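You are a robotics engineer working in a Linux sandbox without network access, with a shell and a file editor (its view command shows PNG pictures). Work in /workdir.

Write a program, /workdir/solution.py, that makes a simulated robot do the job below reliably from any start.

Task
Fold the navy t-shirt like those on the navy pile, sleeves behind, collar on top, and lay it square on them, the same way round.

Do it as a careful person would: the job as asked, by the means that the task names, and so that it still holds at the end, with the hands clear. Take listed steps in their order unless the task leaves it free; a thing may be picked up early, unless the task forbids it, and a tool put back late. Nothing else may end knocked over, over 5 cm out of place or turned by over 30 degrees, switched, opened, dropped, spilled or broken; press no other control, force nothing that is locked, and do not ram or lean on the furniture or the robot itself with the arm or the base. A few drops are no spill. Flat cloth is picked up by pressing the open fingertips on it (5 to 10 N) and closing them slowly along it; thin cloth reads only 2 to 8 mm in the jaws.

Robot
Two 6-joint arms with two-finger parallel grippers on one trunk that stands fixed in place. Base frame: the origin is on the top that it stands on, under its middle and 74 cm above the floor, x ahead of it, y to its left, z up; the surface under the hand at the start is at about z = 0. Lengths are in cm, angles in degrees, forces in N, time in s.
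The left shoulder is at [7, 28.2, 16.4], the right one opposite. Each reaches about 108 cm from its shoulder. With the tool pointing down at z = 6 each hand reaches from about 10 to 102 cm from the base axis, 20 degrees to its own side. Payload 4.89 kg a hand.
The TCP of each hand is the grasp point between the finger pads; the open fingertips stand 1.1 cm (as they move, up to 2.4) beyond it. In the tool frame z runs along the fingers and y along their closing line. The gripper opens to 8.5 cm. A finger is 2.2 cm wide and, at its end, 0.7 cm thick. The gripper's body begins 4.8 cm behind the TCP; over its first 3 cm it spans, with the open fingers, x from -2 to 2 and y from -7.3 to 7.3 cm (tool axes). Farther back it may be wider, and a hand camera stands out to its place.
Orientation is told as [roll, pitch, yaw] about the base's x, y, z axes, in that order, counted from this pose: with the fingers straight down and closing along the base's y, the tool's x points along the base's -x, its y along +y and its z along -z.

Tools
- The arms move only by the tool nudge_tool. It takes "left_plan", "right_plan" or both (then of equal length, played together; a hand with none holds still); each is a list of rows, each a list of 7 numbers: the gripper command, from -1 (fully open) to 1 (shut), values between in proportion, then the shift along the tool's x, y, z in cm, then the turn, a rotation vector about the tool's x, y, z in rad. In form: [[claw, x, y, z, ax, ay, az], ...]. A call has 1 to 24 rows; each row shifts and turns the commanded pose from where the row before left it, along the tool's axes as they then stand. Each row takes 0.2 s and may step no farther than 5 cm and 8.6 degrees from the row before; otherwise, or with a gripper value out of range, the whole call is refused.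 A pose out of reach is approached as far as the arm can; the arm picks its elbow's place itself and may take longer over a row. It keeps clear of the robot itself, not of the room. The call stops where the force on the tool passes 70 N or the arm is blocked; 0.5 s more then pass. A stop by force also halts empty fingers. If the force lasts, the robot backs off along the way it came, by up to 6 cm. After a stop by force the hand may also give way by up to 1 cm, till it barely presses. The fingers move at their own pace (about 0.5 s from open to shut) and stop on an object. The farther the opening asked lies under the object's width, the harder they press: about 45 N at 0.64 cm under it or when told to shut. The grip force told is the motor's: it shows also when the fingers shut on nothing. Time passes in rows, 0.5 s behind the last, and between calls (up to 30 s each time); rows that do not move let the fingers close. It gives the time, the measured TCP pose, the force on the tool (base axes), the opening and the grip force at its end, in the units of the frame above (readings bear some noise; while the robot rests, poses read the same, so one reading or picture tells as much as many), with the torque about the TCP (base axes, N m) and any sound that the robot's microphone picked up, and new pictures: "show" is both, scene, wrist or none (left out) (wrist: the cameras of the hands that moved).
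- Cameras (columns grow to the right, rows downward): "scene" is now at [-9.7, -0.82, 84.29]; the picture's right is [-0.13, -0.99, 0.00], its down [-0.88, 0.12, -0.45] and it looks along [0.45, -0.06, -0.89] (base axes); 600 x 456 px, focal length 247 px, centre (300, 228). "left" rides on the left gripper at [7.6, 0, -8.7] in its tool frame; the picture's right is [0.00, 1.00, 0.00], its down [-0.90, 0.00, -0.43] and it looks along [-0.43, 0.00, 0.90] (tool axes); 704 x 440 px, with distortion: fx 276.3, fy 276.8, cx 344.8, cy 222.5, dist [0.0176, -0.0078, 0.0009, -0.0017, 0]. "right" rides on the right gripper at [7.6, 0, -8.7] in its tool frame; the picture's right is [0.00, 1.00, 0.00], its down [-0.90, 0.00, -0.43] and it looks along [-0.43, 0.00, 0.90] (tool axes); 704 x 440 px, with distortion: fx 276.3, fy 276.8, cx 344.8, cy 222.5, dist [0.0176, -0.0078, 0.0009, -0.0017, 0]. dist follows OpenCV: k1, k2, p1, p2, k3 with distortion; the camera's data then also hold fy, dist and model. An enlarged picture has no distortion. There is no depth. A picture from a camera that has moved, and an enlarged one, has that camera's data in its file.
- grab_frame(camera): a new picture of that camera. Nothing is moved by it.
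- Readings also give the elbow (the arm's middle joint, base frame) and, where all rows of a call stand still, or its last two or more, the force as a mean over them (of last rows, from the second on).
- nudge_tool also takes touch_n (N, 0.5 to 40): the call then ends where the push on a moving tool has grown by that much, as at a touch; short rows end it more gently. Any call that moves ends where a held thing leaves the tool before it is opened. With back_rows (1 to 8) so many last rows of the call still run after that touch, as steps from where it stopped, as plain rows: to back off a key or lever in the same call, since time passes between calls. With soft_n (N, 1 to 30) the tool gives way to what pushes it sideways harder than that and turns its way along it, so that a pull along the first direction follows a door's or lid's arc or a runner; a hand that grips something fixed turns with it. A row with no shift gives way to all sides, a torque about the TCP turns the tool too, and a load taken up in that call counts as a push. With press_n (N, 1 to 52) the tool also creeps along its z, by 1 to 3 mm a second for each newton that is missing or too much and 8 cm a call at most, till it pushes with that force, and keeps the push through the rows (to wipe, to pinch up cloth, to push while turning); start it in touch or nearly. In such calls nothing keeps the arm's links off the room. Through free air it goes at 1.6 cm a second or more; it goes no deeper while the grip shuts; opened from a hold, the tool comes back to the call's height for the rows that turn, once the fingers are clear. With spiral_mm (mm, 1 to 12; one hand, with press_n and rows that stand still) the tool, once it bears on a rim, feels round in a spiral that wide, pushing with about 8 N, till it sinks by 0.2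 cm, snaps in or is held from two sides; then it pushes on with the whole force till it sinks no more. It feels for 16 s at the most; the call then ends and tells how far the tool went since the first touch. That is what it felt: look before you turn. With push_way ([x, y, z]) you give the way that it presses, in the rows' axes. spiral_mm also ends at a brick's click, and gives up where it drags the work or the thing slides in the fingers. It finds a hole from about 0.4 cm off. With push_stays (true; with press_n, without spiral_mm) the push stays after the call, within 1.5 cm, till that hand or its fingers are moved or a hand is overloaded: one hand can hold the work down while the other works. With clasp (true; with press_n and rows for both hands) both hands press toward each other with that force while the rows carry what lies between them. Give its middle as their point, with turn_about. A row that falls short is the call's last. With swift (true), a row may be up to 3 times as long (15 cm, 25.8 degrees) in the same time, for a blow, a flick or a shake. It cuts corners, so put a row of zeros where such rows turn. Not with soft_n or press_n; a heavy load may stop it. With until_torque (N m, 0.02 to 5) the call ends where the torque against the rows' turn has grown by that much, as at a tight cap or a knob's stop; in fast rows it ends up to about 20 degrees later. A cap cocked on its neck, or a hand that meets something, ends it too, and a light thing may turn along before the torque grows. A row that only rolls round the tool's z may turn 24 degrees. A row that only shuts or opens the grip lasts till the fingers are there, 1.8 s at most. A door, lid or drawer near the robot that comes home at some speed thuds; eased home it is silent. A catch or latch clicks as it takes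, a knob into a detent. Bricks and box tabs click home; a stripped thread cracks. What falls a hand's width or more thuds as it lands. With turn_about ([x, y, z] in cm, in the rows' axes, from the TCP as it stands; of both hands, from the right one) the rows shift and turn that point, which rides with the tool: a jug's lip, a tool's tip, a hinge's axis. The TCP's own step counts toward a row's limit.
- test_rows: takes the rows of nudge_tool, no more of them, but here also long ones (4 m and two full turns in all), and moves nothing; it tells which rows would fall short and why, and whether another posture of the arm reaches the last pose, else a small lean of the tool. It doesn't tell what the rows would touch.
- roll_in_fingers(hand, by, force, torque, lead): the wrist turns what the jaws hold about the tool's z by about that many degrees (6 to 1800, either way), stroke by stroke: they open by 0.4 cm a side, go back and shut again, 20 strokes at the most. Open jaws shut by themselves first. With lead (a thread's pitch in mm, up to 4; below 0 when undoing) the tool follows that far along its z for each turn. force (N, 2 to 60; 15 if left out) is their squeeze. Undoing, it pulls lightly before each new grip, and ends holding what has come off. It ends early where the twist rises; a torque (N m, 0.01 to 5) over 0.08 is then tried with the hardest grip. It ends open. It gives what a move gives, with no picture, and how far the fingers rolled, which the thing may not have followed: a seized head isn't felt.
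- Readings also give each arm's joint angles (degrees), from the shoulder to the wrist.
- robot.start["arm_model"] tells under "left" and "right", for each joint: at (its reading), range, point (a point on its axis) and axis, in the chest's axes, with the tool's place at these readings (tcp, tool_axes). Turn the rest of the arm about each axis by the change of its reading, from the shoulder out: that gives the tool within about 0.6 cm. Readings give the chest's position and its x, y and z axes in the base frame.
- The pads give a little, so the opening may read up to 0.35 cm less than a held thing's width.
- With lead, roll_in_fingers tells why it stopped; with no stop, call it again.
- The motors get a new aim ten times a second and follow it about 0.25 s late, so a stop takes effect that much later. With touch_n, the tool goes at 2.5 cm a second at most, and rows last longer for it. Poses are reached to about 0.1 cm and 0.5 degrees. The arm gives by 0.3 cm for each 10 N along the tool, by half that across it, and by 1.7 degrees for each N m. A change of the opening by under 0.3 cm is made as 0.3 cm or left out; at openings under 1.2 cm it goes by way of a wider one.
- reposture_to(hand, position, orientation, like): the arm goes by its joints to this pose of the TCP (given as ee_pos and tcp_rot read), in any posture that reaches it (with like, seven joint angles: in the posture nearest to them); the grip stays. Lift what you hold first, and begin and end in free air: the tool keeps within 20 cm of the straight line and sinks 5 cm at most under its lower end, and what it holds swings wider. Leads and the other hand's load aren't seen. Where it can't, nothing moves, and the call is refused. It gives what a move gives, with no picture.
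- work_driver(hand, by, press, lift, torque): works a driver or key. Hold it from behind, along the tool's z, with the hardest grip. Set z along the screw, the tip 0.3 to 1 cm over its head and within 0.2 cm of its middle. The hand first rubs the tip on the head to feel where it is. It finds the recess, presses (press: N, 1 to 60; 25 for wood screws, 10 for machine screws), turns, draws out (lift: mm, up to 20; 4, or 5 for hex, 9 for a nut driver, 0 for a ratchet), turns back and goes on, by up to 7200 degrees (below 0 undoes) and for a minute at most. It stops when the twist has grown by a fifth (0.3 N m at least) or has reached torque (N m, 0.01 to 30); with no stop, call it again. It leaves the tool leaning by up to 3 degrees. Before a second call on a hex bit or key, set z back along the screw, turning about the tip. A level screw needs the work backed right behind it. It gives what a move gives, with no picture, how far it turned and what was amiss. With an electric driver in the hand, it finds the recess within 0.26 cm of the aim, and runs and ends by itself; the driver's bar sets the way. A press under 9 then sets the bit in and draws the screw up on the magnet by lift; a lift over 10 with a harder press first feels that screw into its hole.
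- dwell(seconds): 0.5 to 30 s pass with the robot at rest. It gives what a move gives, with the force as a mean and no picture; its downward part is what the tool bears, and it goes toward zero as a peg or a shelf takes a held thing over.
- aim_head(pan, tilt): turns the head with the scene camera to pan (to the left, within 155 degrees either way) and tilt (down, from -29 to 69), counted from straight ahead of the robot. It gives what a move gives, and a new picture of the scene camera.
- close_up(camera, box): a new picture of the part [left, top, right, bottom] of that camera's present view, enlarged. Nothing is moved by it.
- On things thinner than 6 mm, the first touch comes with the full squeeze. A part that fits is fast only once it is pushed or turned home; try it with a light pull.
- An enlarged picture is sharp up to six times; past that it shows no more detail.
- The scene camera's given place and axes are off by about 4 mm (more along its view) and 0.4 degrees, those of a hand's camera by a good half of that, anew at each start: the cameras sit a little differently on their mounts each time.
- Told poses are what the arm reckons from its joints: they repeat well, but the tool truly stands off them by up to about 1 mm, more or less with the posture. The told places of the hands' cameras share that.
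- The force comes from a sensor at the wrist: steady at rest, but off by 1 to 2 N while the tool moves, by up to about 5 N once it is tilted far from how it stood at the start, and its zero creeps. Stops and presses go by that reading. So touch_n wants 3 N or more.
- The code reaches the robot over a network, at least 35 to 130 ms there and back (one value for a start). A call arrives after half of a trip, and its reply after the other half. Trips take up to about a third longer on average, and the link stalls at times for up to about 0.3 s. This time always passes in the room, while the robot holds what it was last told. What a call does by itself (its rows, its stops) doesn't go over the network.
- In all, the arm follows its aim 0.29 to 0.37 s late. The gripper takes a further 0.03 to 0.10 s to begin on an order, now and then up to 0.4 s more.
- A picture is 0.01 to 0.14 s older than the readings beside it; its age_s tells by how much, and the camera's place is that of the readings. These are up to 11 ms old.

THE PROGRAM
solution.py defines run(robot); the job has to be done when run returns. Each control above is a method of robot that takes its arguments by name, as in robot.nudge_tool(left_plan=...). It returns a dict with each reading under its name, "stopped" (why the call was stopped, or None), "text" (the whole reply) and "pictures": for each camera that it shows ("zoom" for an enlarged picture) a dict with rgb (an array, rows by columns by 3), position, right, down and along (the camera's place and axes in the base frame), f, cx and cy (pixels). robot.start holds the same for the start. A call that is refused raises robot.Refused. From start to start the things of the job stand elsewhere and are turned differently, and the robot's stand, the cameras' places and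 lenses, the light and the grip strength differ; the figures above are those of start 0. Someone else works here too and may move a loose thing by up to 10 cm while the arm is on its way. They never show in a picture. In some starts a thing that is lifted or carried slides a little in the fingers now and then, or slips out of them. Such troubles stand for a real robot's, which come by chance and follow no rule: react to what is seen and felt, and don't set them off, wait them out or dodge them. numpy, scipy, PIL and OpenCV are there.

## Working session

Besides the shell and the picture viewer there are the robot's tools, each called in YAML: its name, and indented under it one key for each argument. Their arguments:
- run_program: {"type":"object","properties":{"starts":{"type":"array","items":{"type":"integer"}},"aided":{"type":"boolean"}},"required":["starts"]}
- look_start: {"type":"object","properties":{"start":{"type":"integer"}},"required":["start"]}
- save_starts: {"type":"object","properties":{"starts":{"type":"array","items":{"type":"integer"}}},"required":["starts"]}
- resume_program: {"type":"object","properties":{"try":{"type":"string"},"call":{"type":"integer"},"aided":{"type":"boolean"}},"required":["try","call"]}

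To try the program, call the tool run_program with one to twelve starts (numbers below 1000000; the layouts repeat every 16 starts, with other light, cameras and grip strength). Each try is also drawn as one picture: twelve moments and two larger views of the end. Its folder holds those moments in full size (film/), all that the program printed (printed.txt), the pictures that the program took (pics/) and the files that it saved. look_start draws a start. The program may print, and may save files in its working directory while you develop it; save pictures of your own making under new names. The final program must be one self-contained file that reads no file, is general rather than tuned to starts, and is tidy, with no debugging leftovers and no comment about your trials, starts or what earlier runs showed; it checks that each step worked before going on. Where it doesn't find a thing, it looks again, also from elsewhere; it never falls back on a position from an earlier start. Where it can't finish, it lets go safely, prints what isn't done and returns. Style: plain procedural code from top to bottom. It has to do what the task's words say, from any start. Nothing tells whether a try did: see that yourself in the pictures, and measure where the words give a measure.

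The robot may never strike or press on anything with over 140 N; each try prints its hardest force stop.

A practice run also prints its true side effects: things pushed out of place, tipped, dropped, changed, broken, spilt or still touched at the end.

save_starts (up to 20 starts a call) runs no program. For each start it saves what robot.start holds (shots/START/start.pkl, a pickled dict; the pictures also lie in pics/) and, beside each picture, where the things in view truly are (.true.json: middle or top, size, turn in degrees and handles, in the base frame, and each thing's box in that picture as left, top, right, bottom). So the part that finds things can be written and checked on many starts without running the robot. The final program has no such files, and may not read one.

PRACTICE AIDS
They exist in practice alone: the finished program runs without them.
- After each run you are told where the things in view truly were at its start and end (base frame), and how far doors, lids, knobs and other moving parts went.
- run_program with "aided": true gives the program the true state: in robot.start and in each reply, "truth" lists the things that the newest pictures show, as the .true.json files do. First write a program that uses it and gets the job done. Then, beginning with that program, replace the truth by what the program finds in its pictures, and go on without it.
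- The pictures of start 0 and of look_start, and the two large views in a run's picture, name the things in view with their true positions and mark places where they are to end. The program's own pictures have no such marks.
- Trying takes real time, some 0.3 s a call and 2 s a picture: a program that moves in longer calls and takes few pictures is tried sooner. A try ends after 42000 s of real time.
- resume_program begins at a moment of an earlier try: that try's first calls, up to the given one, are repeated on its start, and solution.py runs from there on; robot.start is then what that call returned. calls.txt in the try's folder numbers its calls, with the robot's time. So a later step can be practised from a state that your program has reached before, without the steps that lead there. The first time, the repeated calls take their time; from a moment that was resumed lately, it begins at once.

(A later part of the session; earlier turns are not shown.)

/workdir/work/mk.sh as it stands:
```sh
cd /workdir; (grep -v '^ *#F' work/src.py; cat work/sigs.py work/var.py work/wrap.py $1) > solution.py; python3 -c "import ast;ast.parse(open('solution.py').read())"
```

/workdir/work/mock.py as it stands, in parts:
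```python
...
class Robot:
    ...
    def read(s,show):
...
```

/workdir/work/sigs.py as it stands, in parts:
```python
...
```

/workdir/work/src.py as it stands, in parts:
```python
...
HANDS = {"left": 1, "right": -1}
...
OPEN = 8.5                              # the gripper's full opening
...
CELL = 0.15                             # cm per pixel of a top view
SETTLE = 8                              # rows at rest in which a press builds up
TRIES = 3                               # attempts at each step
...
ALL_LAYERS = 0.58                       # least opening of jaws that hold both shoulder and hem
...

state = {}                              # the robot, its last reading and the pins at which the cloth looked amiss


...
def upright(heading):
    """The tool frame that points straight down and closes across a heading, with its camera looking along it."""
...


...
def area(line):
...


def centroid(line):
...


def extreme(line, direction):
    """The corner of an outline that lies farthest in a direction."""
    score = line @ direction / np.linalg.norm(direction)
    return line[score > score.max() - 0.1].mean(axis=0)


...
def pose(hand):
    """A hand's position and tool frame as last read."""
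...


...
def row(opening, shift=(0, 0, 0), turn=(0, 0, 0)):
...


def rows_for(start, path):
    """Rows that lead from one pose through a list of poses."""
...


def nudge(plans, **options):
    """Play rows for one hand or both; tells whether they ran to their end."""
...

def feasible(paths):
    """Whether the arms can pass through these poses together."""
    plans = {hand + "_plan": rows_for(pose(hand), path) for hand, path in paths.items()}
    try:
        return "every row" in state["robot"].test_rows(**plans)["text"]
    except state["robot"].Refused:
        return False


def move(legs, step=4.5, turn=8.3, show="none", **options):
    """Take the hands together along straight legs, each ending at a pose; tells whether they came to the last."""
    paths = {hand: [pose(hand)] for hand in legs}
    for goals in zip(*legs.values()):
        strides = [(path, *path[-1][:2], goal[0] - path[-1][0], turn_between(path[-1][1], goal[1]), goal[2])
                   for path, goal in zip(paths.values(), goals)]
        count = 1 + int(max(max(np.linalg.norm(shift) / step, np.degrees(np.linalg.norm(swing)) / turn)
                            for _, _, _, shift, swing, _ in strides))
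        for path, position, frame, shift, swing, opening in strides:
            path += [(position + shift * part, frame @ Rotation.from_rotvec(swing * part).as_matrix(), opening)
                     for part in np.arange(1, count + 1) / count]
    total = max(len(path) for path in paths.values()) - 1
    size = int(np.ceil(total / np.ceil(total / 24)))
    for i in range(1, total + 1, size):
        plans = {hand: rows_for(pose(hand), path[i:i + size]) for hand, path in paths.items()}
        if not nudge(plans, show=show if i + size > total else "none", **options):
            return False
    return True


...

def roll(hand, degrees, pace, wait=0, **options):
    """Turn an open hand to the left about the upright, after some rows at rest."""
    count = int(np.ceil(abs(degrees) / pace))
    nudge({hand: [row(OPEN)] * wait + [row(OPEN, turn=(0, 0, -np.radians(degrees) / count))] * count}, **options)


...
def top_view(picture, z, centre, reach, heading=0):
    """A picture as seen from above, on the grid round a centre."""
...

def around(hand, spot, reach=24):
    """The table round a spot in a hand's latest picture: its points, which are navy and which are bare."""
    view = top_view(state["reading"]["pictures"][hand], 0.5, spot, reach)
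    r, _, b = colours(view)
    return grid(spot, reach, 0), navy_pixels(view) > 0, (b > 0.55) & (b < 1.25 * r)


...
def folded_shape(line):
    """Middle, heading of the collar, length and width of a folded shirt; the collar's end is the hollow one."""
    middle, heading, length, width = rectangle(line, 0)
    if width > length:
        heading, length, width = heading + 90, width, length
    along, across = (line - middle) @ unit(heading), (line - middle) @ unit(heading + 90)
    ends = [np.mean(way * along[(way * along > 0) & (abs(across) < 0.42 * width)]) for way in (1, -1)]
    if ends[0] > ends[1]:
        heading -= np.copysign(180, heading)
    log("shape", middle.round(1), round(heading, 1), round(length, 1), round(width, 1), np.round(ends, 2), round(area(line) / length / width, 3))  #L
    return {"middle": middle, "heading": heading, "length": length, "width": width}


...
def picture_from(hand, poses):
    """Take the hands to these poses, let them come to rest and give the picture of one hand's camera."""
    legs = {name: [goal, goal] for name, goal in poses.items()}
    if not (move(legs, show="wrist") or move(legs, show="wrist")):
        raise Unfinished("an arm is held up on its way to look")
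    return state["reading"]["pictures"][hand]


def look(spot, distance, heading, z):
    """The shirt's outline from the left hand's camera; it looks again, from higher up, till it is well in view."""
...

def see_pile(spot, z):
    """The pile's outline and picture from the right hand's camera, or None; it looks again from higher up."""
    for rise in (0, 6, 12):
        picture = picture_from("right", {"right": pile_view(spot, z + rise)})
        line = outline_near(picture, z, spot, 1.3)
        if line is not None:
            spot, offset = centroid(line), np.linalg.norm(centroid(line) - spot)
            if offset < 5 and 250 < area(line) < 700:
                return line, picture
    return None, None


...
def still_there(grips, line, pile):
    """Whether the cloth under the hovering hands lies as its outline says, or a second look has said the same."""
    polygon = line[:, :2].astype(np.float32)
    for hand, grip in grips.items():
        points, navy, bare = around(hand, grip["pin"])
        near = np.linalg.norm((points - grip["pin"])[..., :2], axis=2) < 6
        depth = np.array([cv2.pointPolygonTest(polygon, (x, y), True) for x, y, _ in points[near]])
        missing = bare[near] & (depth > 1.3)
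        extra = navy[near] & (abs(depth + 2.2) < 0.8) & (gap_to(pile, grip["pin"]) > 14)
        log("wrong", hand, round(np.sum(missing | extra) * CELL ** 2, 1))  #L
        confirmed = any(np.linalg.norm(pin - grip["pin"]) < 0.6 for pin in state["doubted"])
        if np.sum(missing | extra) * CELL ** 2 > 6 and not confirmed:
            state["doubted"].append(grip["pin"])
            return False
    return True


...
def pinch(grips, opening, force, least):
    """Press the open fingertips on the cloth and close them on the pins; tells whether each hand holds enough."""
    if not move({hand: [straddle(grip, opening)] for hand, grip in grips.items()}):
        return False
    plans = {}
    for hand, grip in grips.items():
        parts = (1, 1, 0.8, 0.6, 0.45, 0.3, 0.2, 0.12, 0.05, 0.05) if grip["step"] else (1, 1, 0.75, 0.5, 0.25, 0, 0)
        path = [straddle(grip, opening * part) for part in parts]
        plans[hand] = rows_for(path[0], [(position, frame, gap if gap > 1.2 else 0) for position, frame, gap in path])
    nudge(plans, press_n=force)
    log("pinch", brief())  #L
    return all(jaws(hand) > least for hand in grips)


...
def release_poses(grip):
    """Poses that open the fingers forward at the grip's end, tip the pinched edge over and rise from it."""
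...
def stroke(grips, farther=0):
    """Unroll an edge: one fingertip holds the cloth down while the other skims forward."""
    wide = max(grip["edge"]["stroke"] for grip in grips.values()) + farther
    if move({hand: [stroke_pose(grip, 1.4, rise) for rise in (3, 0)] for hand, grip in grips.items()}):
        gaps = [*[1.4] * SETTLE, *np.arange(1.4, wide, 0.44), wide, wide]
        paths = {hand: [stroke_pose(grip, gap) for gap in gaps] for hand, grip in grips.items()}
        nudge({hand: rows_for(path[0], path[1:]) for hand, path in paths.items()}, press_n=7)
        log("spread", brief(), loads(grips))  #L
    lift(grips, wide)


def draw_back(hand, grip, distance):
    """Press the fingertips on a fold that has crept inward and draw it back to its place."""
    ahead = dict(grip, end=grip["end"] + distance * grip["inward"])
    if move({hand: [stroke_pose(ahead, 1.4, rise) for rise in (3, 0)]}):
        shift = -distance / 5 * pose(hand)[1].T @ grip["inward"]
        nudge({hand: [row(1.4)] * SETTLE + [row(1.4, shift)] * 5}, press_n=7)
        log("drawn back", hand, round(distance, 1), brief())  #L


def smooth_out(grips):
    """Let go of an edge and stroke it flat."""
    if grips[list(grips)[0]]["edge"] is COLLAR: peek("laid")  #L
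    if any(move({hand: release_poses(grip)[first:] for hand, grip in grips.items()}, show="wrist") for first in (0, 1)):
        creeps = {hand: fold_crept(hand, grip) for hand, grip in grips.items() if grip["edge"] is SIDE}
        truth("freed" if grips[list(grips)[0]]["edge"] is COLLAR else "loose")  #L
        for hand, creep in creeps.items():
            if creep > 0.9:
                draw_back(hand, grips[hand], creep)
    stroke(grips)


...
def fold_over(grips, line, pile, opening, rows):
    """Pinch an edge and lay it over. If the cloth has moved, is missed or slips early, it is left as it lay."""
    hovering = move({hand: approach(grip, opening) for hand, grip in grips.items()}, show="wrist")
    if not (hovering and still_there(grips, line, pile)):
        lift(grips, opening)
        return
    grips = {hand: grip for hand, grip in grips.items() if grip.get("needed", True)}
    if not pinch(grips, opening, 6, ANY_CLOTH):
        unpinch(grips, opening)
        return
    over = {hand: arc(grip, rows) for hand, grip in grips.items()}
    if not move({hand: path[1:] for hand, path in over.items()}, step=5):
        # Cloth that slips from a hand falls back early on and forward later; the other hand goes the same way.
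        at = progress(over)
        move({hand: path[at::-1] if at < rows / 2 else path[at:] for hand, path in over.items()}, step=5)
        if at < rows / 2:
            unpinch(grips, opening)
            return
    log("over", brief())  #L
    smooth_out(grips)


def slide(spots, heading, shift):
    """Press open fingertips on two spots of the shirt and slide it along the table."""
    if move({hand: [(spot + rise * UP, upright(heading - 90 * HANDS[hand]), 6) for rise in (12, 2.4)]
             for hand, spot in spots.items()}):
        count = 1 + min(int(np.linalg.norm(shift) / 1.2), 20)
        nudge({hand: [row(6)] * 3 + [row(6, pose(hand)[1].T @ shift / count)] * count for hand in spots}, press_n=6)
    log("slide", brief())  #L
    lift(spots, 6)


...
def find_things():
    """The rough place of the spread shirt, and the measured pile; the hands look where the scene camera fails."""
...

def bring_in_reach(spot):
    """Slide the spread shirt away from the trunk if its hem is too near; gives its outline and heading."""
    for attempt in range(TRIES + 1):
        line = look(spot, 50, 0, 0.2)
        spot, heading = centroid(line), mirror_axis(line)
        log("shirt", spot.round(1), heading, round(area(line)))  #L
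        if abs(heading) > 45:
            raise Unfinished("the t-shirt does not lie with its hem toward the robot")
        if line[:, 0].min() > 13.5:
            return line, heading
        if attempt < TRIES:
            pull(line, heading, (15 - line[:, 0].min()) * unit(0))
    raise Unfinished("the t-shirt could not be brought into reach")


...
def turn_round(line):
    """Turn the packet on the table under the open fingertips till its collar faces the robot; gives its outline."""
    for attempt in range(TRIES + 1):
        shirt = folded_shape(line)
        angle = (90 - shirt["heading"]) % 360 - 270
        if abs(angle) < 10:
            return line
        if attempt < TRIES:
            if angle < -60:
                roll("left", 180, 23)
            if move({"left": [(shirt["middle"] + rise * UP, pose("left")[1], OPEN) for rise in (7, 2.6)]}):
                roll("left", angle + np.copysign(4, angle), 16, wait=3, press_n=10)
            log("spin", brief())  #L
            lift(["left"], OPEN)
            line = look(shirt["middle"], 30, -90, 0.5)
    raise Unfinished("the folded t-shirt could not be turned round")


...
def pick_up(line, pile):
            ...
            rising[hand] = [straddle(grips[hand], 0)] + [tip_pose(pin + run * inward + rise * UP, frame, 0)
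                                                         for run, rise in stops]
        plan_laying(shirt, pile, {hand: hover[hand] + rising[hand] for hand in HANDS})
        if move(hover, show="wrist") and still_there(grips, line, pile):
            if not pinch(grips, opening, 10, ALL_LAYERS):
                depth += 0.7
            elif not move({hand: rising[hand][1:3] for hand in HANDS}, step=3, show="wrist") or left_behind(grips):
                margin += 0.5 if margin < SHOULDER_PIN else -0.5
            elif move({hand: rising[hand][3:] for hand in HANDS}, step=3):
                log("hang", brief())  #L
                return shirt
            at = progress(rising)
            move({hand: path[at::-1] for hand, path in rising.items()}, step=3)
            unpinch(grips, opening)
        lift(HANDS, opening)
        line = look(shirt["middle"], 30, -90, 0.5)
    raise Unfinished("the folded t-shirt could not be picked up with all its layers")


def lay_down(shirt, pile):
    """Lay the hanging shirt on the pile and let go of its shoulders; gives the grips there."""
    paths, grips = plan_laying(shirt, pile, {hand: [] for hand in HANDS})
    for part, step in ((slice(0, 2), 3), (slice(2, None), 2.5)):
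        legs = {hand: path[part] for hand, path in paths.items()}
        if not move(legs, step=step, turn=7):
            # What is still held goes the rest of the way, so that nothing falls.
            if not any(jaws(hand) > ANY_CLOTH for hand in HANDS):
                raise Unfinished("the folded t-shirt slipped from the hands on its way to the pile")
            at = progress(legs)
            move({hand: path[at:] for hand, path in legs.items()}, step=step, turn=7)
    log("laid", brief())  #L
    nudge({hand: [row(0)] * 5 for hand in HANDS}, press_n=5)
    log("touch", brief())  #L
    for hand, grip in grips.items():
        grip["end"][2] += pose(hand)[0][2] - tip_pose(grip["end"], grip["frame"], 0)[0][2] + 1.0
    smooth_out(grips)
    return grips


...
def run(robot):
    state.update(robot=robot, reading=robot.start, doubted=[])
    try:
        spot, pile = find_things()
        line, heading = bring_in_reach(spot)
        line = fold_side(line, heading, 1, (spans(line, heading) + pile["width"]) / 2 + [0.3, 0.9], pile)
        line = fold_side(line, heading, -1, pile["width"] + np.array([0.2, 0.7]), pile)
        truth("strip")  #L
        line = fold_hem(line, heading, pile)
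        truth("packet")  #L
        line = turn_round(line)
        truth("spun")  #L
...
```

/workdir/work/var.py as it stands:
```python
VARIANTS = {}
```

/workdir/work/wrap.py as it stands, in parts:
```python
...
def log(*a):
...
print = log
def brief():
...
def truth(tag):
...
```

View /workdir/work/v.png

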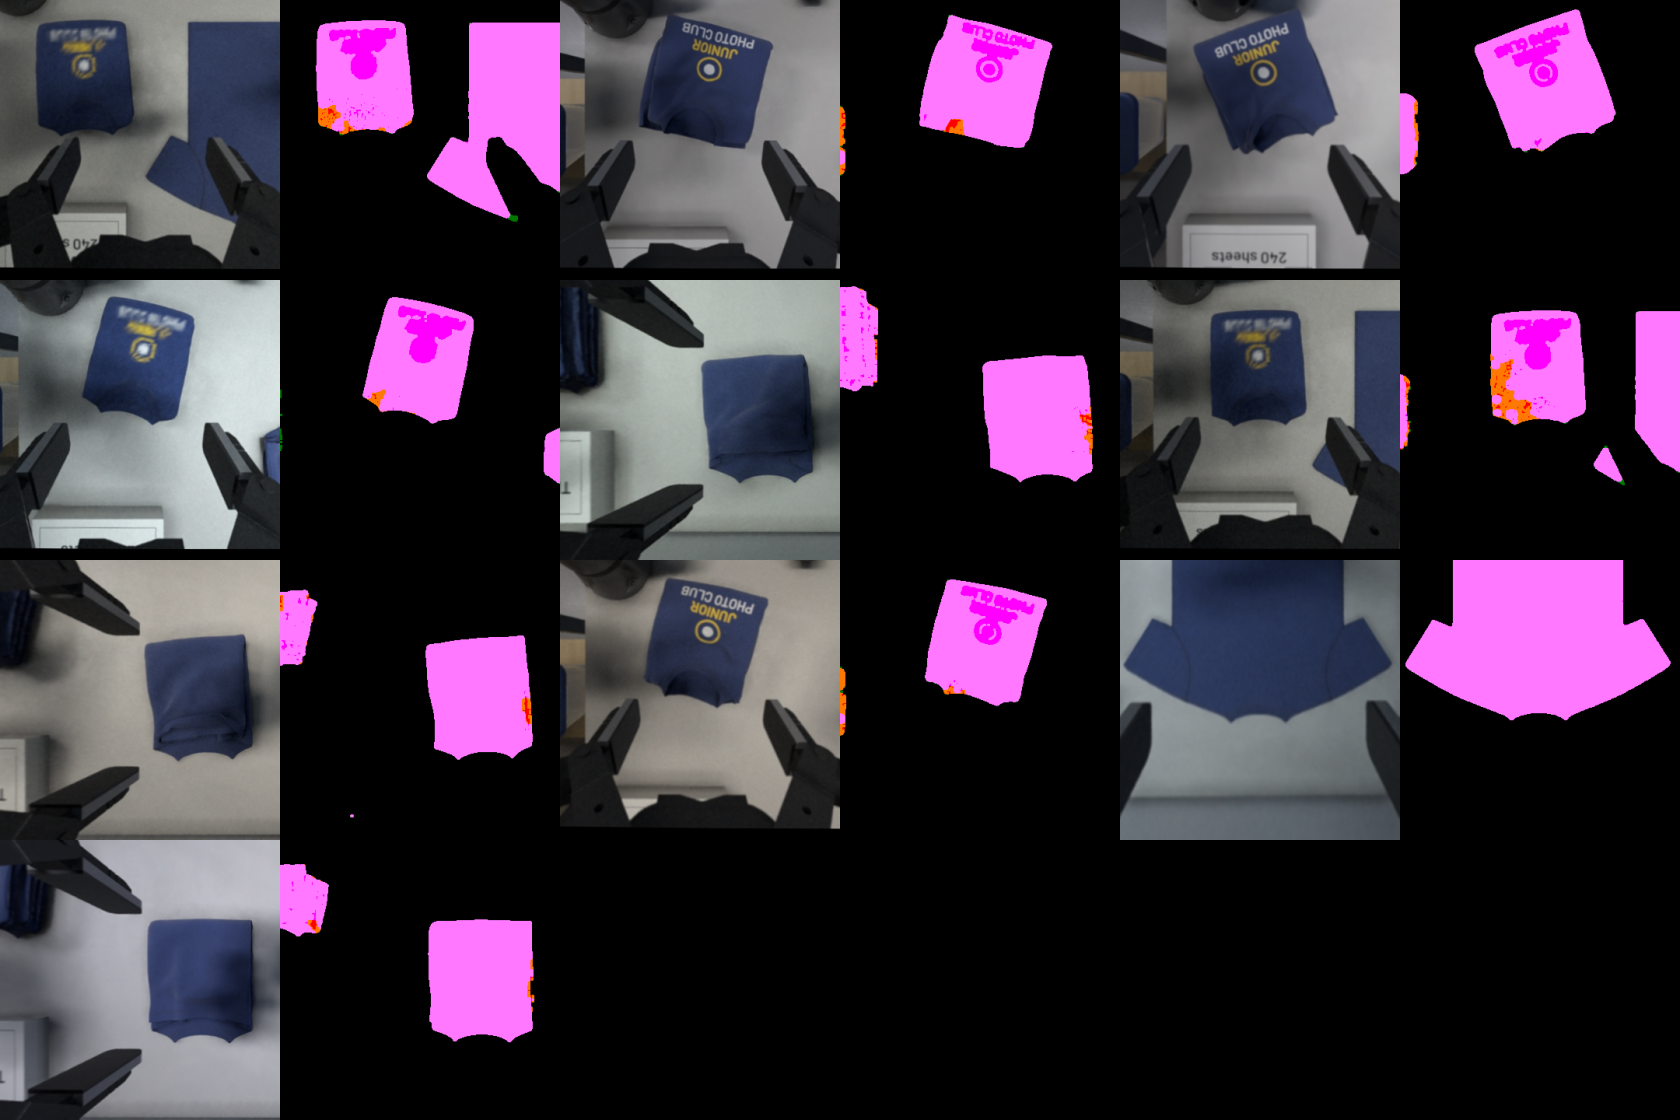

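```bash
cd /workdir; python3 - <<'E'
p='work/src.py'; s=open(p).read()
def rep(a,b):
    global s
    assert s.count(a)==1,(s.count(a),a); s=s.replace(a,b)
# collar end
rep('''    ends = [np.mean(way * along[(way * along > 0) & (abs(across) < 0.42 * width)]) for way in (1, -1)]
    if ends[0] > ends[1]:
''','''    hollow = depth_in(cv2.convexHull(line[:, :2].astype(np.float32))[:, 0], line)
    ends = [hollow[(way * along > 0) & (abs(across) < 0.2 * width)].sum() for way in (1, -1)]
    if ends[0] < ends[1]:
''')
rep('''def extreme(line, direction):''','''def depth_in(line, points):
    """How far each point lies inside an outline; below zero outside."""
    polygon = line[:, :2].astype(np.float32)
    return np.array([cv2.pointPolygonTest(polygon, (x, y), True) for x, y, _ in points])


def extreme(line, direction):''')
rep('''    polygon = line[:, :2].astype(np.float32)
    for hand, grip in grips.items():
''','''    for hand, grip in grips.items():
''')
rep('''        depth = np.array([cv2.pointPolygonTest(polygon, (x, y), True) for x, y, _ in points[near]])
''','''        depth = depth_in(line, points[near])
''')
# shorter calls
rep('''def feasible(paths):''','''def portions(total, most):
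    """Slices that part so many rows evenly into calls."""
    size = int(np.ceil(total / np.ceil(total / most)))
    return [slice(first, first + size) for first in range(0, total, size)]


def press(plans, force):
    """Play rows while the hands press down with a force."""
    for part in portions(max(map(len, plans.values())), PRESS_ROWS):
        if not nudge({hand: rows[part] for hand, rows in plans.items()}, press_n=force):
            break


def feasible(paths):''')
rep('''def move(legs, step=4.5, turn=8.3, show="none", **options):''','''def move(legs, step=4.5, turn=8.3, most=24, show="none", **options):''')
rep('''    total = max(len(path) for path in paths.values()) - 1
    size = int(np.ceil(total / np.ceil(total / 24)))
    for i in range(1, total + 1, size):
        plans = {hand: rows_for(pose(hand), path[i:i + size]) for hand, path in paths.items()}
        if not nudge(plans, show=show if i + size > total else "none", **options):
            return False
''','''    parts = portions(max(map(len, paths.values())) - 1, most)
    for part in parts:
        plans = {hand: rows_for(pose(hand), path[1:][part]) for hand, path in paths.items()}
        if not nudge(plans, show=show if part == parts[-1] else "none", **options):
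            return False
''')
rep('''def roll(hand, degrees, pace, wait=0, **options):
    """Turn an open hand to the left about the upright, after some rows at rest."""
    count = int(np.ceil(abs(degrees) / pace))
    nudge({hand: [row(OPEN)] * wait + [row(OPEN, turn=(0, 0, -np.radians(degrees) / count))] * count}, **options)
''','''def rolling(degrees, pace):
    """Rows that turn an open hand to the left about the upright."""
    count = int(np.ceil(abs(degrees) / pace))
    return [row(OPEN, turn=(0, 0, -np.radians(degrees) / count))] * count
''')
rep('''roll("left", 180, 23)''','''nudge({"left": rolling(180, 23)})''')
rep('''roll("left", angle + np.copysign(4, angle), 16, wait=3, press_n=10)''','''press({"left": [row(OPEN)] * 3 + rolling(angle + np.copysign(4, angle), 16)}, 10)''')
rep('''    nudge(plans, press_n=force)
''','''    press(plans, force)
''')
rep('''nudge({hand: rows_for(path[0], path[1:]) for hand, path in paths.items()}, press_n=7)''','''press({hand: rows_for(path[0], path[1:]) for hand, path in paths.items()}, 7)''')
rep('''nudge({hand: [row(1.4)] * SETTLE + [row(1.4, shift)] * 5}, press_n=7)''','''press({hand: [row(1.4)] * SETTLE + [row(1.4, shift)] * 5}, 7)''')
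rep('''nudge({hand: [row(6)] * 3 + [row(6, pose(hand)[1].T @ shift / count)] * count for hand in spots}, press_n=6)''','''press({hand: [row(6)] * 3 + [row(6, pose(hand)[1].T @ shift / count)] * count for hand in spots}, 6)''')
rep('''nudge({hand: [row(0)] * 5 for hand in HANDS}, press_n=5)''','''press({hand: [row(0)] * 5 for hand in HANDS}, 5)''')
rep('''    if any(move({hand: release_poses(grip)[first:] for hand, grip in grips.items()}, show="wrist") for first in (0, 1)):
''','''    if any(move({hand: release_poses(grip)[first:] for hand, grip in grips.items()}, most=CLOTH_ROWS, show="wrist")
           for first in (0, 1)):
''')
rep('''for hand, path in over.items()}, step=5):
''','''for hand, path in over.items()}, step=5, most=CLOTH_ROWS):
''')
rep('''        move({hand: path[at::-1] if at < rows / 2 else path[at:] for hand, path in over.items()}, step=5)
''','''        move({hand: path[at::-1] if at < rows / 2 else path[at:] for hand, path in over.items()}, step=5,
             most=CLOTH_ROWS)
''')
rep('''SETTLE = 8 ''','''CLOTH_ROWS = 8                          # most rows in a call that lays cloth over
PRESS_ROWS = 10                         # most rows in a call that presses on it
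SETTLE = 8 ''')
# calibration
rep('''def around(hand, spot, reach=24):''','''def picture_of(hand):
    """A hand's latest picture, with its camera set where it truly sits."""
    picture = state["reading"]["pictures"][hand]
    return dict(picture, position=picture["position"] + pose(hand)[1] @ state["mounts"][hand])


def around(hand, spot, reach=24):''')
rep('''top_view(state["reading"]["pictures"][hand], 0.5, spot, reach)''','''top_view(picture_of(hand), 0.5, spot, reach)''')
rep('''    return state["reading"]["pictures"][hand]


def look''','''    return picture_of(hand)


def look''')
rep('''def see_pile(spot, z):''','''def calibrate(spot):
    """Find how far the left camera sits off its told place, from two looks at the flat shirt a quarter turn apart."""
    for _ in range(TRIES):
        seen = [centroid(look(spot, 58, heading, 0.2)) for heading in (-90, 0)]
        shift = np.linalg.solve((upright(-90) - upright(0))[:2, :2], (seen[1] - seen[0])[:2])
        log("mount", shift.round(2), np.round(seen, 2)[:, :2].tolist())  #L
        spot = seen[1]
        if np.linalg.norm(shift) < 1.2:
            state["mounts"]["left"] = np.r_[shift, 0]
            break
    return spot


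def see_pile(spot, z):''')
rep('''state.update(robot=robot, reading=robot.start, doubted=[])''','''state.update(robot=robot, reading=robot.start, mounts={hand: np.zeros(3) for hand in HANDS}, doubted=[])''')
rep('''bring_in_reach(spot)
        line''','''bring_in_reach(calibrate(spot))
        line''')
rep('''state = {}                              # the robot, its last reading and the pins at which the cloth looked amiss
''','''# The robot, its last reading, how far each hand camera sits off its place, and the pins where the cloth looked amiss.
state = {}
''')
# layers
rep('''            elif move({hand: rising[hand][3:] for hand in HANDS}, step=3):
                log("hang", brief())  #L
                return shirt
''','''            elif move({hand: rising[hand][3:] for hand in HANDS}, step=3) and min(map(jaws, HANDS)) > ALL_LAYERS - 0.07:
                log("hang", brief())  #L
                return shirt
            else:
                log("lost", brief())  #L
                depth += 0.7
''')
open(p,'w').write(s)
E
sed -i 's/state.update(robot=robot, reading=robot.start, doubted=\[\])/state.update(robot=robot, reading=robot.start, mounts={hand: np.zeros(3) for hand in HANDS}, doubted=[])/' work/res3.py work/res4.py
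cat > work/dry_cal.py <<'E'
def run(robot):
    state.update(robot=robot, reading=robot.start, mounts={hand: np.zeros(3) for hand in HANDS}, doubted=[])
    spot, pile = find_things()
    spot = calibrate(spot)
    truth("start")
    for m in (state["mounts"]["left"],):
        for d, h in ((50, 0), (42, -90), (58, -90)):
            line = look(spot, d, h, 0.2)
            log("seen", d, h, m.round(2).tolist(), centroid(line).round(2).tolist(), [extreme(line, np.array(v)).round(2).tolist() for v in ([-1, -1, 0], [-1, 1, 0])], round(line[:, 0].max(), 2), round(area(line)), state["reading"]["clock"])
E
sh work/mk.sh work/dry_cal.py
```

```text
(no output)
```

run_program:
  starts: [101,99,94,102,103,104,106,107,108,109,111,89]
  aided: true

```text
start 101: the program ran to its end; ended at 20 s after 8 calls; force stops 0; side effects: none; picture: runs/055_start101/film.png
truly, at the start (base frame, cm): navy t-shirt middle [38.1, -8.0, 0.2], its own corners (two of the hem, then the upper outer ends) [[15.0, -24.7, 0.2], [15.0, 8.6, 0.2], [49.6, 17.2, 0.3], [49.6, -33.2, 0.3]], the middle of its top edge [58.4, -8.0, 0.2], 100% lying open; tissue paper pack middle [62.5, -51.0, 1.8], turned -90.0 degrees; mailing bags pack middle [62.5, 35.0, 1.8], turned -90.0 degrees; folded navy t-shirt middle [29.7, -48.2, 5.2], turned -105.0 degrees; folded navy t-shirt middle [29.4, -48.6, 3.1], turned -103.0 degrees; folded red t-shirt middle [36.5, 30.8, 3.1], turned -89.0 degrees; folded red t-shirt middle [36.9, 30.1, 1.0], turned -91.0 degrees
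truly, at the end (base frame, cm): navy t-shirt middle [38.1, -8.0, 0.2], its own corners (two of the hem, then the upper outer ends) [[15.0, -24.7, 0.2], [15.0, 8.6, 0.2], [49.6, 17.2, 0.3], [49.6, -33.2, 0.3]], the middle of its top edge [58.4, -8.0, 0.2], 100% lying open; tissue paper pack middle [62.5, -51.0, 1.8], turned -90.0 degrees; folded navy t-shirt middle [29.7, -48.2, 5.2], turned -105.0 degrees; folded navy t-shirt middle [29.4, -48.6, 3.1], turned -103.0 degrees; folded navy t-shirt middle [29.9, -49.1, 1.0], turned -106.0 degrees

start 99: the program ran to its end; ended at 18 s after 7 calls; force stops 0; side effects: none; picture: runs/055_start99/film.png
truly, at the start (base frame, cm): navy t-shirt middle [38.1, 12.0, 0.2], its own corners (two of the hem, then the upper outer ends) [[15.0, -4.7, 0.2], [15.0, 28.6, 0.2], [49.6, 37.2, 0.3], [49.6, -13.2, 0.3]], the middle of its top edge [58.4, 12.0, 0.2], 100% lying open; mailing bags pack middle [62.5, 55.0, 1.8], turned -90.0 degrees; tissue paper pack middle [62.5, -31.0, 1.8], turned -90.0 degrees; folded red t-shirt middle [36.5, 50.8, 3.1], turned -89.0 degrees; folded red t-shirt middle [36.9, 50.1, 1.0], turned -91.0 degrees; folded navy t-shirt middle [26.6, -24.3, 5.2], turned -78.0 degrees; folded navy t-shirt middle [26.6, -23.9, 3.1], turned -77.0 degrees; folded navy t-shirt middle [27.3, -24.2, 1.0], turned -80.0 degrees
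truly, at the end (base frame, cm): navy t-shirt middle [38.1, 12.0, 0.2], its own corners (two of the hem, then the upper outer ends) [[15.0, -4.7, 0.2], [15.0, 28.6, 0.2], [49.6, 37.2, 0.3], [49.6, -13.2, 0.3]], the middle of its top edge [58.4, 12.0, 0.2], 100% lying open; tissue paper pack middle [62.5, -31.0, 1.8], turned -90.0 degrees; folded navy t-shirt middle [26.6, -24.3, 5.2], turned -78.0 degrees; folded navy t-shirt middle [26.6, -23.9, 3.1], turned -77.0 degrees; folded navy t-shirt middle [27.3, -24.2, 1.0], turned -80.0 degrees

start 94: the program ran to its end; ended at 17 s after 7 calls; force stops 0; side effects: none; picture: runs/055_start94/film.png
truly, at the start (base frame, cm): navy t-shirt middle [38.1, 12.0, 0.2], its own corners (two of the hem, then the upper outer ends) [[15.0, -4.7, 0.2], [15.0, 28.6, 0.2], [49.6, 37.2, 0.3], [49.6, -13.2, 0.3]], the middle of its top edge [58.4, 12.0, 0.2], 100% lying open; mailing bags pack middle [62.5, 55.0, 1.8], turned -90.0 degrees; folded red t-shirt middle [36.5, 50.8, 3.1], turned -89.0 degrees; folded red t-shirt middle [36.9, 50.1, 1.0], turned -91.0 degrees; folded navy t-shirt middle [24.2, -20.6, 5.2], turned -109.0 degrees; folded navy t-shirt middle [23.9, -20.7, 3.1], turned -108.0 degrees; folded navy t-shirt middle [24.3, -21.2, 1.0], turned -110.0 degrees; tissue paper pack middle [62.5, -31.0, 1.8], turned -90.0 degrees
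truly, at the end (base frame, cm): navy t-shirt middle [38.1, 12.0, 0.2], its own corners (two of the hem, then the upper outer ends) [[15.0, -4.7, 0.2], [15.0, 28.6, 0.2], [49.6, 37.2, 0.3], [49.6, -13.2, 0.3]], the middle of its top edge [58.4, 12.0, 0.2], 100% lying open; tissue paper pack middle [62.5, -31.0, 1.8], turned -90.0 degrees; folded navy t-shirt middle [24.2, -20.6, 5.2], turned -109.0 degrees; folded navy t-shirt middle [23.9, -20.7, 3.1], turned -108.0 degrees; folded navy t-shirt middle [24.3, -21.2, 1.0], turned -110.0 degrees

start 102: the program ran to its end; ended at 18 s after 7 calls; force stops 0; side effects: none; picture: runs/055_start102/film.png
truly, at the start (base frame, cm): navy t-shirt middle [38.1, 12.0, 0.2], its own corners (two of the hem, then the upper outer ends) [[15.0, -4.7, 0.2], [15.0, 28.6, 0.2], [49.6, 37.2, 0.3], [49.6, -13.2, 0.3]], the middle of its top edge [58.4, 12.0, 0.2], 100% lying open; mailing bags pack middle [62.5, 55.0, 1.8], turned -90.0 degrees; folded red t-shirt middle [36.5, 50.8, 3.1], turned -89.0 degrees; folded red t-shirt middle [36.9, 50.1, 1.0], turned -91.0 degrees; tissue paper pack middle [62.5, -31.0, 1.8], turned -90.0 degrees; folded navy t-shirt middle [35.1, -27.0, 5.2], turned -95.0 degrees; folded navy t-shirt middle [34.9, -27.3, 3.1], turned -94.0 degrees; folded navy t-shirt middle [35.4, -28.1, 1.0], turned -97.0 degrees
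truly, at the end (base frame, cm): navy t-shirt middle [38.1, 12.0, 0.2], its own corners (two of the hem, then the upper outer ends) [[15.0, -4.7, 0.2], [15.0, 28.6, 0.2], [49.6, 37.2, 0.3], [49.6, -13.2, 0.3]], the middle of its top edge [58.4, 12.0, 0.2], 100% lying open; folded navy t-shirt middle [35.1, -27.0, 5.2], turned -95.0 degrees; folded navy t-shirt middle [34.9, -27.3, 3.1], turned -94.0 degrees; tissue paper pack middle [62.5, -31.0, 1.8], turned -90.0 degrees; folded navy t-shirt middle [35.4, -28.1, 1.0], turned -97.0 degrees

start 103: the program ran to its end; ended at 18 s after 7 calls; force stops 0; side effects: none; picture: runs/055_start103/film.png
truly, at the start (base frame, cm): navy t-shirt middle [38.1, 2.0, 0.2], its own corners (two of the hem, then the upper outer ends) [[15.0, -14.7, 0.2], [15.0, 18.6, 0.2], [49.6, 27.2, 0.3], [49.6, -23.2, 0.3]], the middle of its top edge [58.4, 2.0, 0.2], 100% lying open; folded red t-shirt middle [36.5, 40.8, 3.1], turned -89.0 degrees; folded red t-shirt middle [36.9, 40.1, 1.0], turned -91.0 degrees; mailing bags pack middle [62.5, 45.0, 1.8], turned -90.0 degrees; folded navy t-shirt middle [37.2, -39.5, 5.2], turned -102.0 degrees; folded navy t-shirt middle [37.0, -40.1, 3.1], turned -101.0 degrees; tissue paper pack middle [62.5, -41.0, 1.8], turned -90.0 degrees; folded navy t-shirt middle [37.4, -40.6, 1.0], turned -104.0 degrees
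truly, at the end (base frame, cm): navy t-shirt middle [38.1, 2.0, 0.2], its own corners (two of the hem, then the upper outer ends) [[15.0, -14.7, 0.2], [15.0, 18.6, 0.2], [49.6, 27.2, 0.3], [49.6, -23.2, 0.3]], the middle of its top edge [58.4, 2.0, 0.2], 100% lying open; folded navy t-shirt middle [37.2, -39.5, 5.2], turned -102.0 degrees; folded navy t-shirt middle [37.0, -40.1, 3.1], turned -101.0 degrees; tissue paper pack middle [62.5, -41.0, 1.8], turned -90.0 degrees; folded navy t-shirt middle [37.4, -40.6, 1.0], turned -104.0 degrees

start 104: the program ran to its end; ended at 18 s after 7 calls; force stops 0; side effects: none; picture: runs/055_start104/film.png
truly, at the start (base frame, cm): navy t-shirt middle [38.1, 12.0, 0.2], its own corners (two of the hem, then the upper outer ends) [[15.0, -4.7, 0.2], [15.0, 28.6, 0.2], [49.6, 37.2, 0.3], [49.6, -13.2, 0.3]], the middle of its top edge [58.4, 12.0, 0.2], 100% lying open; mailing bags pack middle [62.5, 55.0, 1.8], turned -90.0 degrees; folded red t-shirt middle [36.5, 50.8, 3.1], turned -89.0 degrees; folded red t-shirt middle [36.9, 50.1, 1.0], turned -91.0 degrees; tissue paper pack middle [62.5, -31.0, 1.8], turned -90.0 degrees; folded navy t-shirt middle [23.5, -22.7, 5.2], turned -104.0 degrees
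truly, at the end (base frame, cm): navy t-shirt middle [38.1, 12.0, 0.2], its own corners (two of the hem, then the upper outer ends) [[15.0, -4.7, 0.2], [15.0, 28.6, 0.2], [49.6, 37.2, 0.3], [49.6, -13.2, 0.3]], the middle of its top edge [58.4, 12.0, 0.2], 100% lying open; tissue paper pack middle [62.5, -31.0, 1.8], turned -90.0 degrees; folded navy t-shirt middle [23.5, -22.7, 5.2], turned -104.0 degrees; folded navy t-shirt middle [23.3, -23.3, 3.1], turned -103.0 degrees; folded navy t-shirt middle [23.7, -23.8, 1.0], turned -105.0 degrees

start 106: the program ran to its end; ended at 18 s after 7 calls; force stops 0; side effects: none; picture: runs/055_start106/film.png
truly, at the start (base frame, cm): navy t-shirt middle [38.1, 2.0, 0.2], its own corners (two of the hem, then the upper outer ends) [[15.0, -14.7, 0.2], [15.0, 18.6, 0.2], [49.6, 27.2, 0.3], [49.6, -23.2, 0.3]], the middle of its top edge [58.4, 2.0, 0.2], 100% lying open; mailing bags pack middle [62.5, 45.0, 1.8], turned -90.0 degrees; tissue paper pack middle [62.5, -41.0, 1.8], turned -90.0 degrees; folded red t-shirt middle [36.5, 40.8, 3.1], turned -89.0 degrees; folded red t-shirt middle [36.9, 40.1, 1.0], turned -91.0 degrees; folded navy t-shirt middle [29.9, -35.4, 5.2], turned -69.0 degrees; folded navy t-shirt middle [29.8, -35.7, 3.1], turned -68.0 degrees; folded navy t-shirt middle [30.6, -35.8, 1.0], turned -70.0 degrees
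truly, at the end (base frame, cm): navy t-shirt middle [38.1, 2.0, 0.2], its own corners (two of the hem, then the upper outer ends) [[15.0, -14.7, 0.2], [15.0, 18.6, 0.2], [49.6, 27.2, 0.3], [49.6, -23.2, 0.3]], the middle of its top edge [58.4, 2.0, 0.2], 100% lying open; folded navy t-shirt middle [29.9, -35.4, 5.2], turned -69.0 degrees; tissue paper pack middle [62.5, -41.0, 1.8], turned -90.0 degrees; folded navy t-shirt middle [29.8, -35.7, 3.1], turned -68.0 degrees; folded navy t-shirt middle [30.6, -35.8, 1.0], turned -70.0 degrees

start 107: the program ran to its end; ended at 18 s after 7 calls; force stops 0; side effects: none; picture: runs/055_start107/film.png
truly, at the start (base frame, cm): navy t-shirt middle [38.1, -3.0, 0.2], its own corners (two of the hem, then the upper outer ends) [[15.0, -19.7, 0.2], [15.0, 13.6, 0.2], [49.6, 22.2, 0.3], [49.6, -28.2, 0.3]], the middle of its top edge [58.4, -3.0, 0.2], 100% lying open; mailing bags pack middle [62.5, 40.0, 1.8], turned -90.0 degrees; folded navy t-shirt middle [38.3, -39.4, 5.2], turned -96.0 degrees; tissue paper pack middle [62.5, -46.0, 1.8], turned -90.0 degrees; folded navy t-shirt middle [38.1, -39.9, 3.1], turned -95.0 degrees; folded red t-shirt middle [36.5, 35.8, 3.1], turned -89.0 degrees; folded red t-shirt middle [36.9, 35.1, 1.0], turned -91.0 degrees; folded navy t-shirt middle [38.6, -40.7, 1.0], turned -98.0 degrees
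truly, at the end (base frame, cm): navy t-shirt middle [38.1, -3.0, 0.2], its own corners (two of the hem, then the upper outer ends) [[15.0, -19.7, 0.2], [15.0, 13.6, 0.2], [49.6, 22.2, 0.3], [49.6, -28.2, 0.3]], the middle of its top edge [58.4, -3.0, 0.2], 100% lying open; folded navy t-shirt middle [38.3, -39.4, 5.2], turned -96.0 degrees; folded navy t-shirt middle [38.1, -39.9, 3.1], turned -95.0 degrees; folded navy t-shirt middle [38.6, -40.7, 1.0], turned -98.0 degrees; tissue paper pack middle [62.5, -46.0, 1.8], turned -90.0 degrees

start 108: the program ran to its end; ended at 18 s after 7 calls; force stops 0; side effects: none; picture: runs/055_start108/film.png
truly, at the start (base frame, cm): navy t-shirt middle [33.1, 7.0, 0.2], its own corners (two of the hem, then the upper outer ends) [[10.0, -9.7, 0.2], [10.0, 23.6, 0.2], [44.6, 32.2, 0.3], [44.6, -18.2, 0.3]], the middle of its top edge [53.4, 7.0, 0.2], 100% lying open; mailing bags pack middle [57.5, 50.0, 1.8], turned -90.0 degrees; tissue paper pack middle [57.5, -36.0, 1.8], turned -90.0 degrees; folded red t-shirt middle [31.5, 45.8, 3.1], turned -89.0 degrees; folded red t-shirt middle [31.9, 45.1, 1.0], turned -91.0 degrees; folded navy t-shirt middle [31.4, -33.4, 5.2], turned -91.0 degrees; folded navy t-shirt middle [31.4, -33.4, 3.1], turned -90.0 degrees; folded navy t-shirt middle [31.8, -34.1, 1.0], turned -92.0 degrees
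truly, at the end (base frame, cm): navy t-shirt middle [33.1, 7.0, 0.2], its own corners (two of the hem, then the upper outer ends) [[10.0, -9.7, 0.2], [10.0, 23.6, 0.2], [44.6, 32.2, 0.3], [44.6, -18.2, 0.3]], the middle of its top edge [53.4, 7.0, 0.2], 100% lying open; tissue paper pack middle [57.5, -36.0, 1.8], turned -90.0 degrees; folded navy t-shirt middle [31.4, -33.4, 5.2], turned -91.0 degrees; folded navy t-shirt middle [31.4, -33.4, 3.1], turned -90.0 degrees; folded navy t-shirt middle [31.8, -34.1, 1.0], turned -92.0 degrees

start 109: the program ran to its end; ended at 17 s after 7 calls; force stops 0; side effects: none; picture: runs/055_start109/film.png
truly, at the start (base frame, cm): navy t-shirt middle [38.1, 2.0, 0.2], its own corners (two of the hem, then the upper outer ends) [[15.0, -14.7, 0.2], [15.0, 18.6, 0.2], [49.6, 27.2, 0.3], [49.6, -23.2, 0.3]], the middle of its top edge [58.4, 2.0, 0.2], 100% lying open; tissue paper pack middle [62.5, -41.0, 1.8], turned -90.0 degrees; folded red t-shirt middle [36.5, 40.8, 3.1], turned -89.0 degrees; folded red t-shirt middle [36.9, 40.1, 1.0], turned -91.0 degrees; mailing bags pack middle [62.5, 45.0, 1.8], turned -90.0 degrees; folded navy t-shirt middle [32.7, -40.5, 5.2], turned -113.0 degrees
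truly, at the end (base frame, cm): navy t-shirt middle [38.1, 2.0, 0.2], its own corners (two of the hem, then the upper outer ends) [[15.0, -14.7, 0.2], [15.0, 18.6, 0.2], [49.6, 27.2, 0.3], [49.6, -23.2, 0.3]], the middle of its top edge [58.4, 2.0, 0.2], 100% lying open; folded navy t-shirt middle [32.7, -40.5, 5.2], turned -113.0 degrees; tissue paper pack middle [62.5, -41.0, 1.8], turned -90.0 degrees; folded navy t-shirt middle [32.4, -40.3, 3.1], turned -112.0 degrees; folded navy t-shirt middle [32.7, -40.8, 1.0], turned -115.0 degrees

start 111: the program ran to its end; ended at 18 s after 7 calls; force stops 0; side effects: none; picture: runs/055_start111/film.png
truly, at the start (base frame, cm): navy t-shirt middle [38.1, 12.0, 0.2], its own corners (two of the hem, then the upper outer ends) [[15.0, -4.7, 0.2], [15.0, 28.6, 0.2], [49.6, 37.2, 0.3], [49.6, -13.2, 0.3]], the middle of its top edge [58.4, 12.0, 0.2], 100% lying open; folded red t-shirt middle [36.5, 50.8, 3.1], turned -89.0 degrees; folded red t-shirt middle [36.9, 50.1, 1.0], turned -91.0 degrees; mailing bags pack middle [62.5, 55.0, 1.8], turned -90.0 degrees; tissue paper pack middle [62.5, -31.0, 1.8], turned -90.0 degrees; folded navy t-shirt middle [27.4, -25.9, 5.2], turned -89.0 degrees; folded navy t-shirt middle [27.5, -25.7, 3.1], turned -88.0 degrees
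truly, at the end (base frame, cm): navy t-shirt middle [38.1, 12.0, 0.2], its own corners (two of the hem, then the upper outer ends) [[15.0, -4.7, 0.2], [15.0, 28.6, 0.2], [49.6, 37.2, 0.3], [49.6, -13.2, 0.3]], the middle of its top edge [58.4, 12.0, 0.2], 100% lying open; tissue paper pack middle [62.5, -31.0, 1.8], turned -90.0 degrees; folded navy t-shirt middle [27.4, -25.9, 5.2], turned -89.0 degrees; folded navy t-shirt middle [27.5, -25.7, 3.1], turned -88.0 degrees; folded navy t-shirt middle [28.0, -26.5, 1.0], turned -90.0 degrees

start 89: the program ran to its end; ended at 18 s after 7 calls; force stops 0; side effects: none; picture: runs/055_start89/film.png
truly, at the start (base frame, cm): navy t-shirt middle [38.1, 12.0, 0.2], its own corners (two of the hem, then the upper outer ends) [[15.0, -4.7, 0.2], [15.0, 28.6, 0.2], [49.6, 37.2, 0.3], [49.6, -13.2, 0.3]], the middle of its top edge [58.4, 12.0, 0.2], 100% lying open; mailing bags pack middle [62.5, 55.0, 1.8], turned -90.0 degrees; folded navy t-shirt middle [27.7, -25.3, 5.2], turned -100.0 degrees; folded red t-shirt middle [36.5, 50.8, 3.1], turned -89.0 degrees; folded navy t-shirt middle [27.5, -25.9, 3.1], turned -99.0 degrees; folded red t-shirt middle [36.9, 50.1, 1.0], turned -91.0 degrees; folded navy t-shirt middle [28.0, -26.5, 1.0], turned -102.0 degrees; tissue paper pack middle [62.5, -31.0, 1.8], turned -90.0 degrees
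truly, at the end (base frame, cm): navy t-shirt middle [38.1, 12.0, 0.2], its own corners (two of the hem, then the upper outer ends) [[15.0, -4.7, 0.2], [15.0, 28.6, 0.2], [49.6, 37.2, 0.3], [49.6, -13.2, 0.3]], the middle of its top edge [58.4, 12.0, 0.2], 100% lying open; tissue paper pack middle [62.5, -31.0, 1.8], turned -90.0 degrees; folded navy t-shirt middle [27.7, -25.3, 5.2], turned -100.0 degrees; folded navy t-shirt middle [27.5, -25.9, 3.1], turned -99.0 degrees; folded navy t-shirt middle [28.0, -26.5, 1.0], turned -102.0 degrees
```

```bash
cd /workdir; python3 - <<'E'
import re,ast,numpy as np
Y={101:-8,99:12,94:12,102:12,103:2,104:12,106:2,107:-3,108:7,109:2,111:12,89:12}
rows=[]
for s,y in Y.items():
    L=open(f'runs/055_start{s}/log.txt').read().split('\n'); x=-5 if s==108 else 0
    m=[l for l in L if l.startswith('mount')]
    raw=np.array(ast.literal_eval(m[-1][m[-1].index('[[') :]))-[x,y]
    out=[]
    for l in L:
        if l.startswith('seen'):
            a=re.findall(r'\[[^\[\]]*\]',l); c=np.array(ast.literal_eval(a[1]))[:2]-[x,y]
            out+= [*c, float(l.split()[-3])-x]
    print(s,len(m),m[-1][6:20],raw.round(2).ravel(),np.round(out,2)); rows.append([*raw.ravel(),*out])
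R=np.array(rows); print(R.mean(0).round(2)); print(R.std(0).round(2))
E
```

```text
101 1 [-0.19  0.29]  [37.11  0.12 37.21 -0.37] [37.45  0.   59.26 37.19 -0.66 59.56 37.39 -0.09 59.26]
99 1 [-0.18 -0.06]  [37.66  0.08 37.41 -0.04] [ 3.763e+01 -3.000e-02  5.961e+01  3.742e+01 -5.100e-01  5.961e+01
  3.758e+01 -6.000e-02  5.946e+01]
94 1 [0.18 0.08] [[ [ 3.739e+01 -1.200e-01  3.765e+01 -1.000e-02] [37.46  0.1  59.25 37.39 -0.23 59.4  37.47  0.09 59.25]
102 1 [0.21 0.28] [[ [37.09 -0.19 37.57 -0.26] [ 3.741e+01  2.000e-02  5.947e+01  3.716e+01 -4.200e-01  5.962e+01
  3.732e+01  3.000e-02  5.947e+01]
103 1 [0.04 0.15] [[ [37.25 -0.06 37.43 -0.18] [ 3.742e+01 -3.000e-02  5.933e+01  3.719e+01 -4.600e-01  5.948e+01
  3.739e+01  1.000e-02  5.933e+01]
104 1 [-0.29 -0.29]  [37.78  0.28 37.2   0.27] [ 3.747e+01 -3.000e-02  5.955e+01  3.727e+01 -4.900e-01  5.955e+01
  3.752e+01  0.000e+00  5.955e+01]
106 1 [-0.17 -0.16]  [37.61  0.22 37.28  0.21] [ 3.752e+01  6.000e-02  5.933e+01  3.720e+01 -4.300e-01  5.933e+01
  3.735e+01  3.000e-02  5.903e+01]
107 1 [0.31 0.08] [[ [37.25 -0.28 37.64 -0.05] [ 3.735e+01  0.000e+00  5.924e+01  3.719e+01 -2.800e-01  5.909e+01
  3.732e+01  5.000e-02  5.909e+01]
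108 1 [-0.26  0.39]  [36.92  0.14 37.05 -0.51] [37.3  -0.11 59.4  37.09 -0.63 59.55 37.38 -0.11 59.4 ]
109 1 [0.23 0.25] [[ [37.06 -0.27 37.53 -0.29] [ 3.733e+01 -3.000e-02  5.928e+01  3.711e+01 -4.500e-01  5.943e+01
  3.729e+01 -5.000e-02  5.928e+01]
111 1 [0.16 0.18] [[ [37.42 -0.06 37.75 -0.08] [37.57  0.1  59.65 37.35 -0.29 59.65 37.56  0.11 59.5 ]
89 1 [ 0.12 -0.09]  [37.59  0.05 37.62  0.25] [37.44  0.16 59.52 37.29 -0.23 59.67 37.47  0.19 59.52]
[ 3.734e+01 -1.000e-02  3.744e+01 -9.000e-02  3.745e+01  2.000e-02
  5.941e+01  3.724e+01 -4.200e-01  5.949e+01  3.742e+01  2.000e-02
  5.934e+01]
[0.26 0.18 0.21 0.24 0.09 0.07 0.14 0.1  0.14 0.16 0.09 0.08 0.16]
```

```bash
cd /workdir; sh work/mk.sh; python3 work/mock.py 100 | tail -2
```

```text
Not done: the navy t-shirt was lost from sight
```

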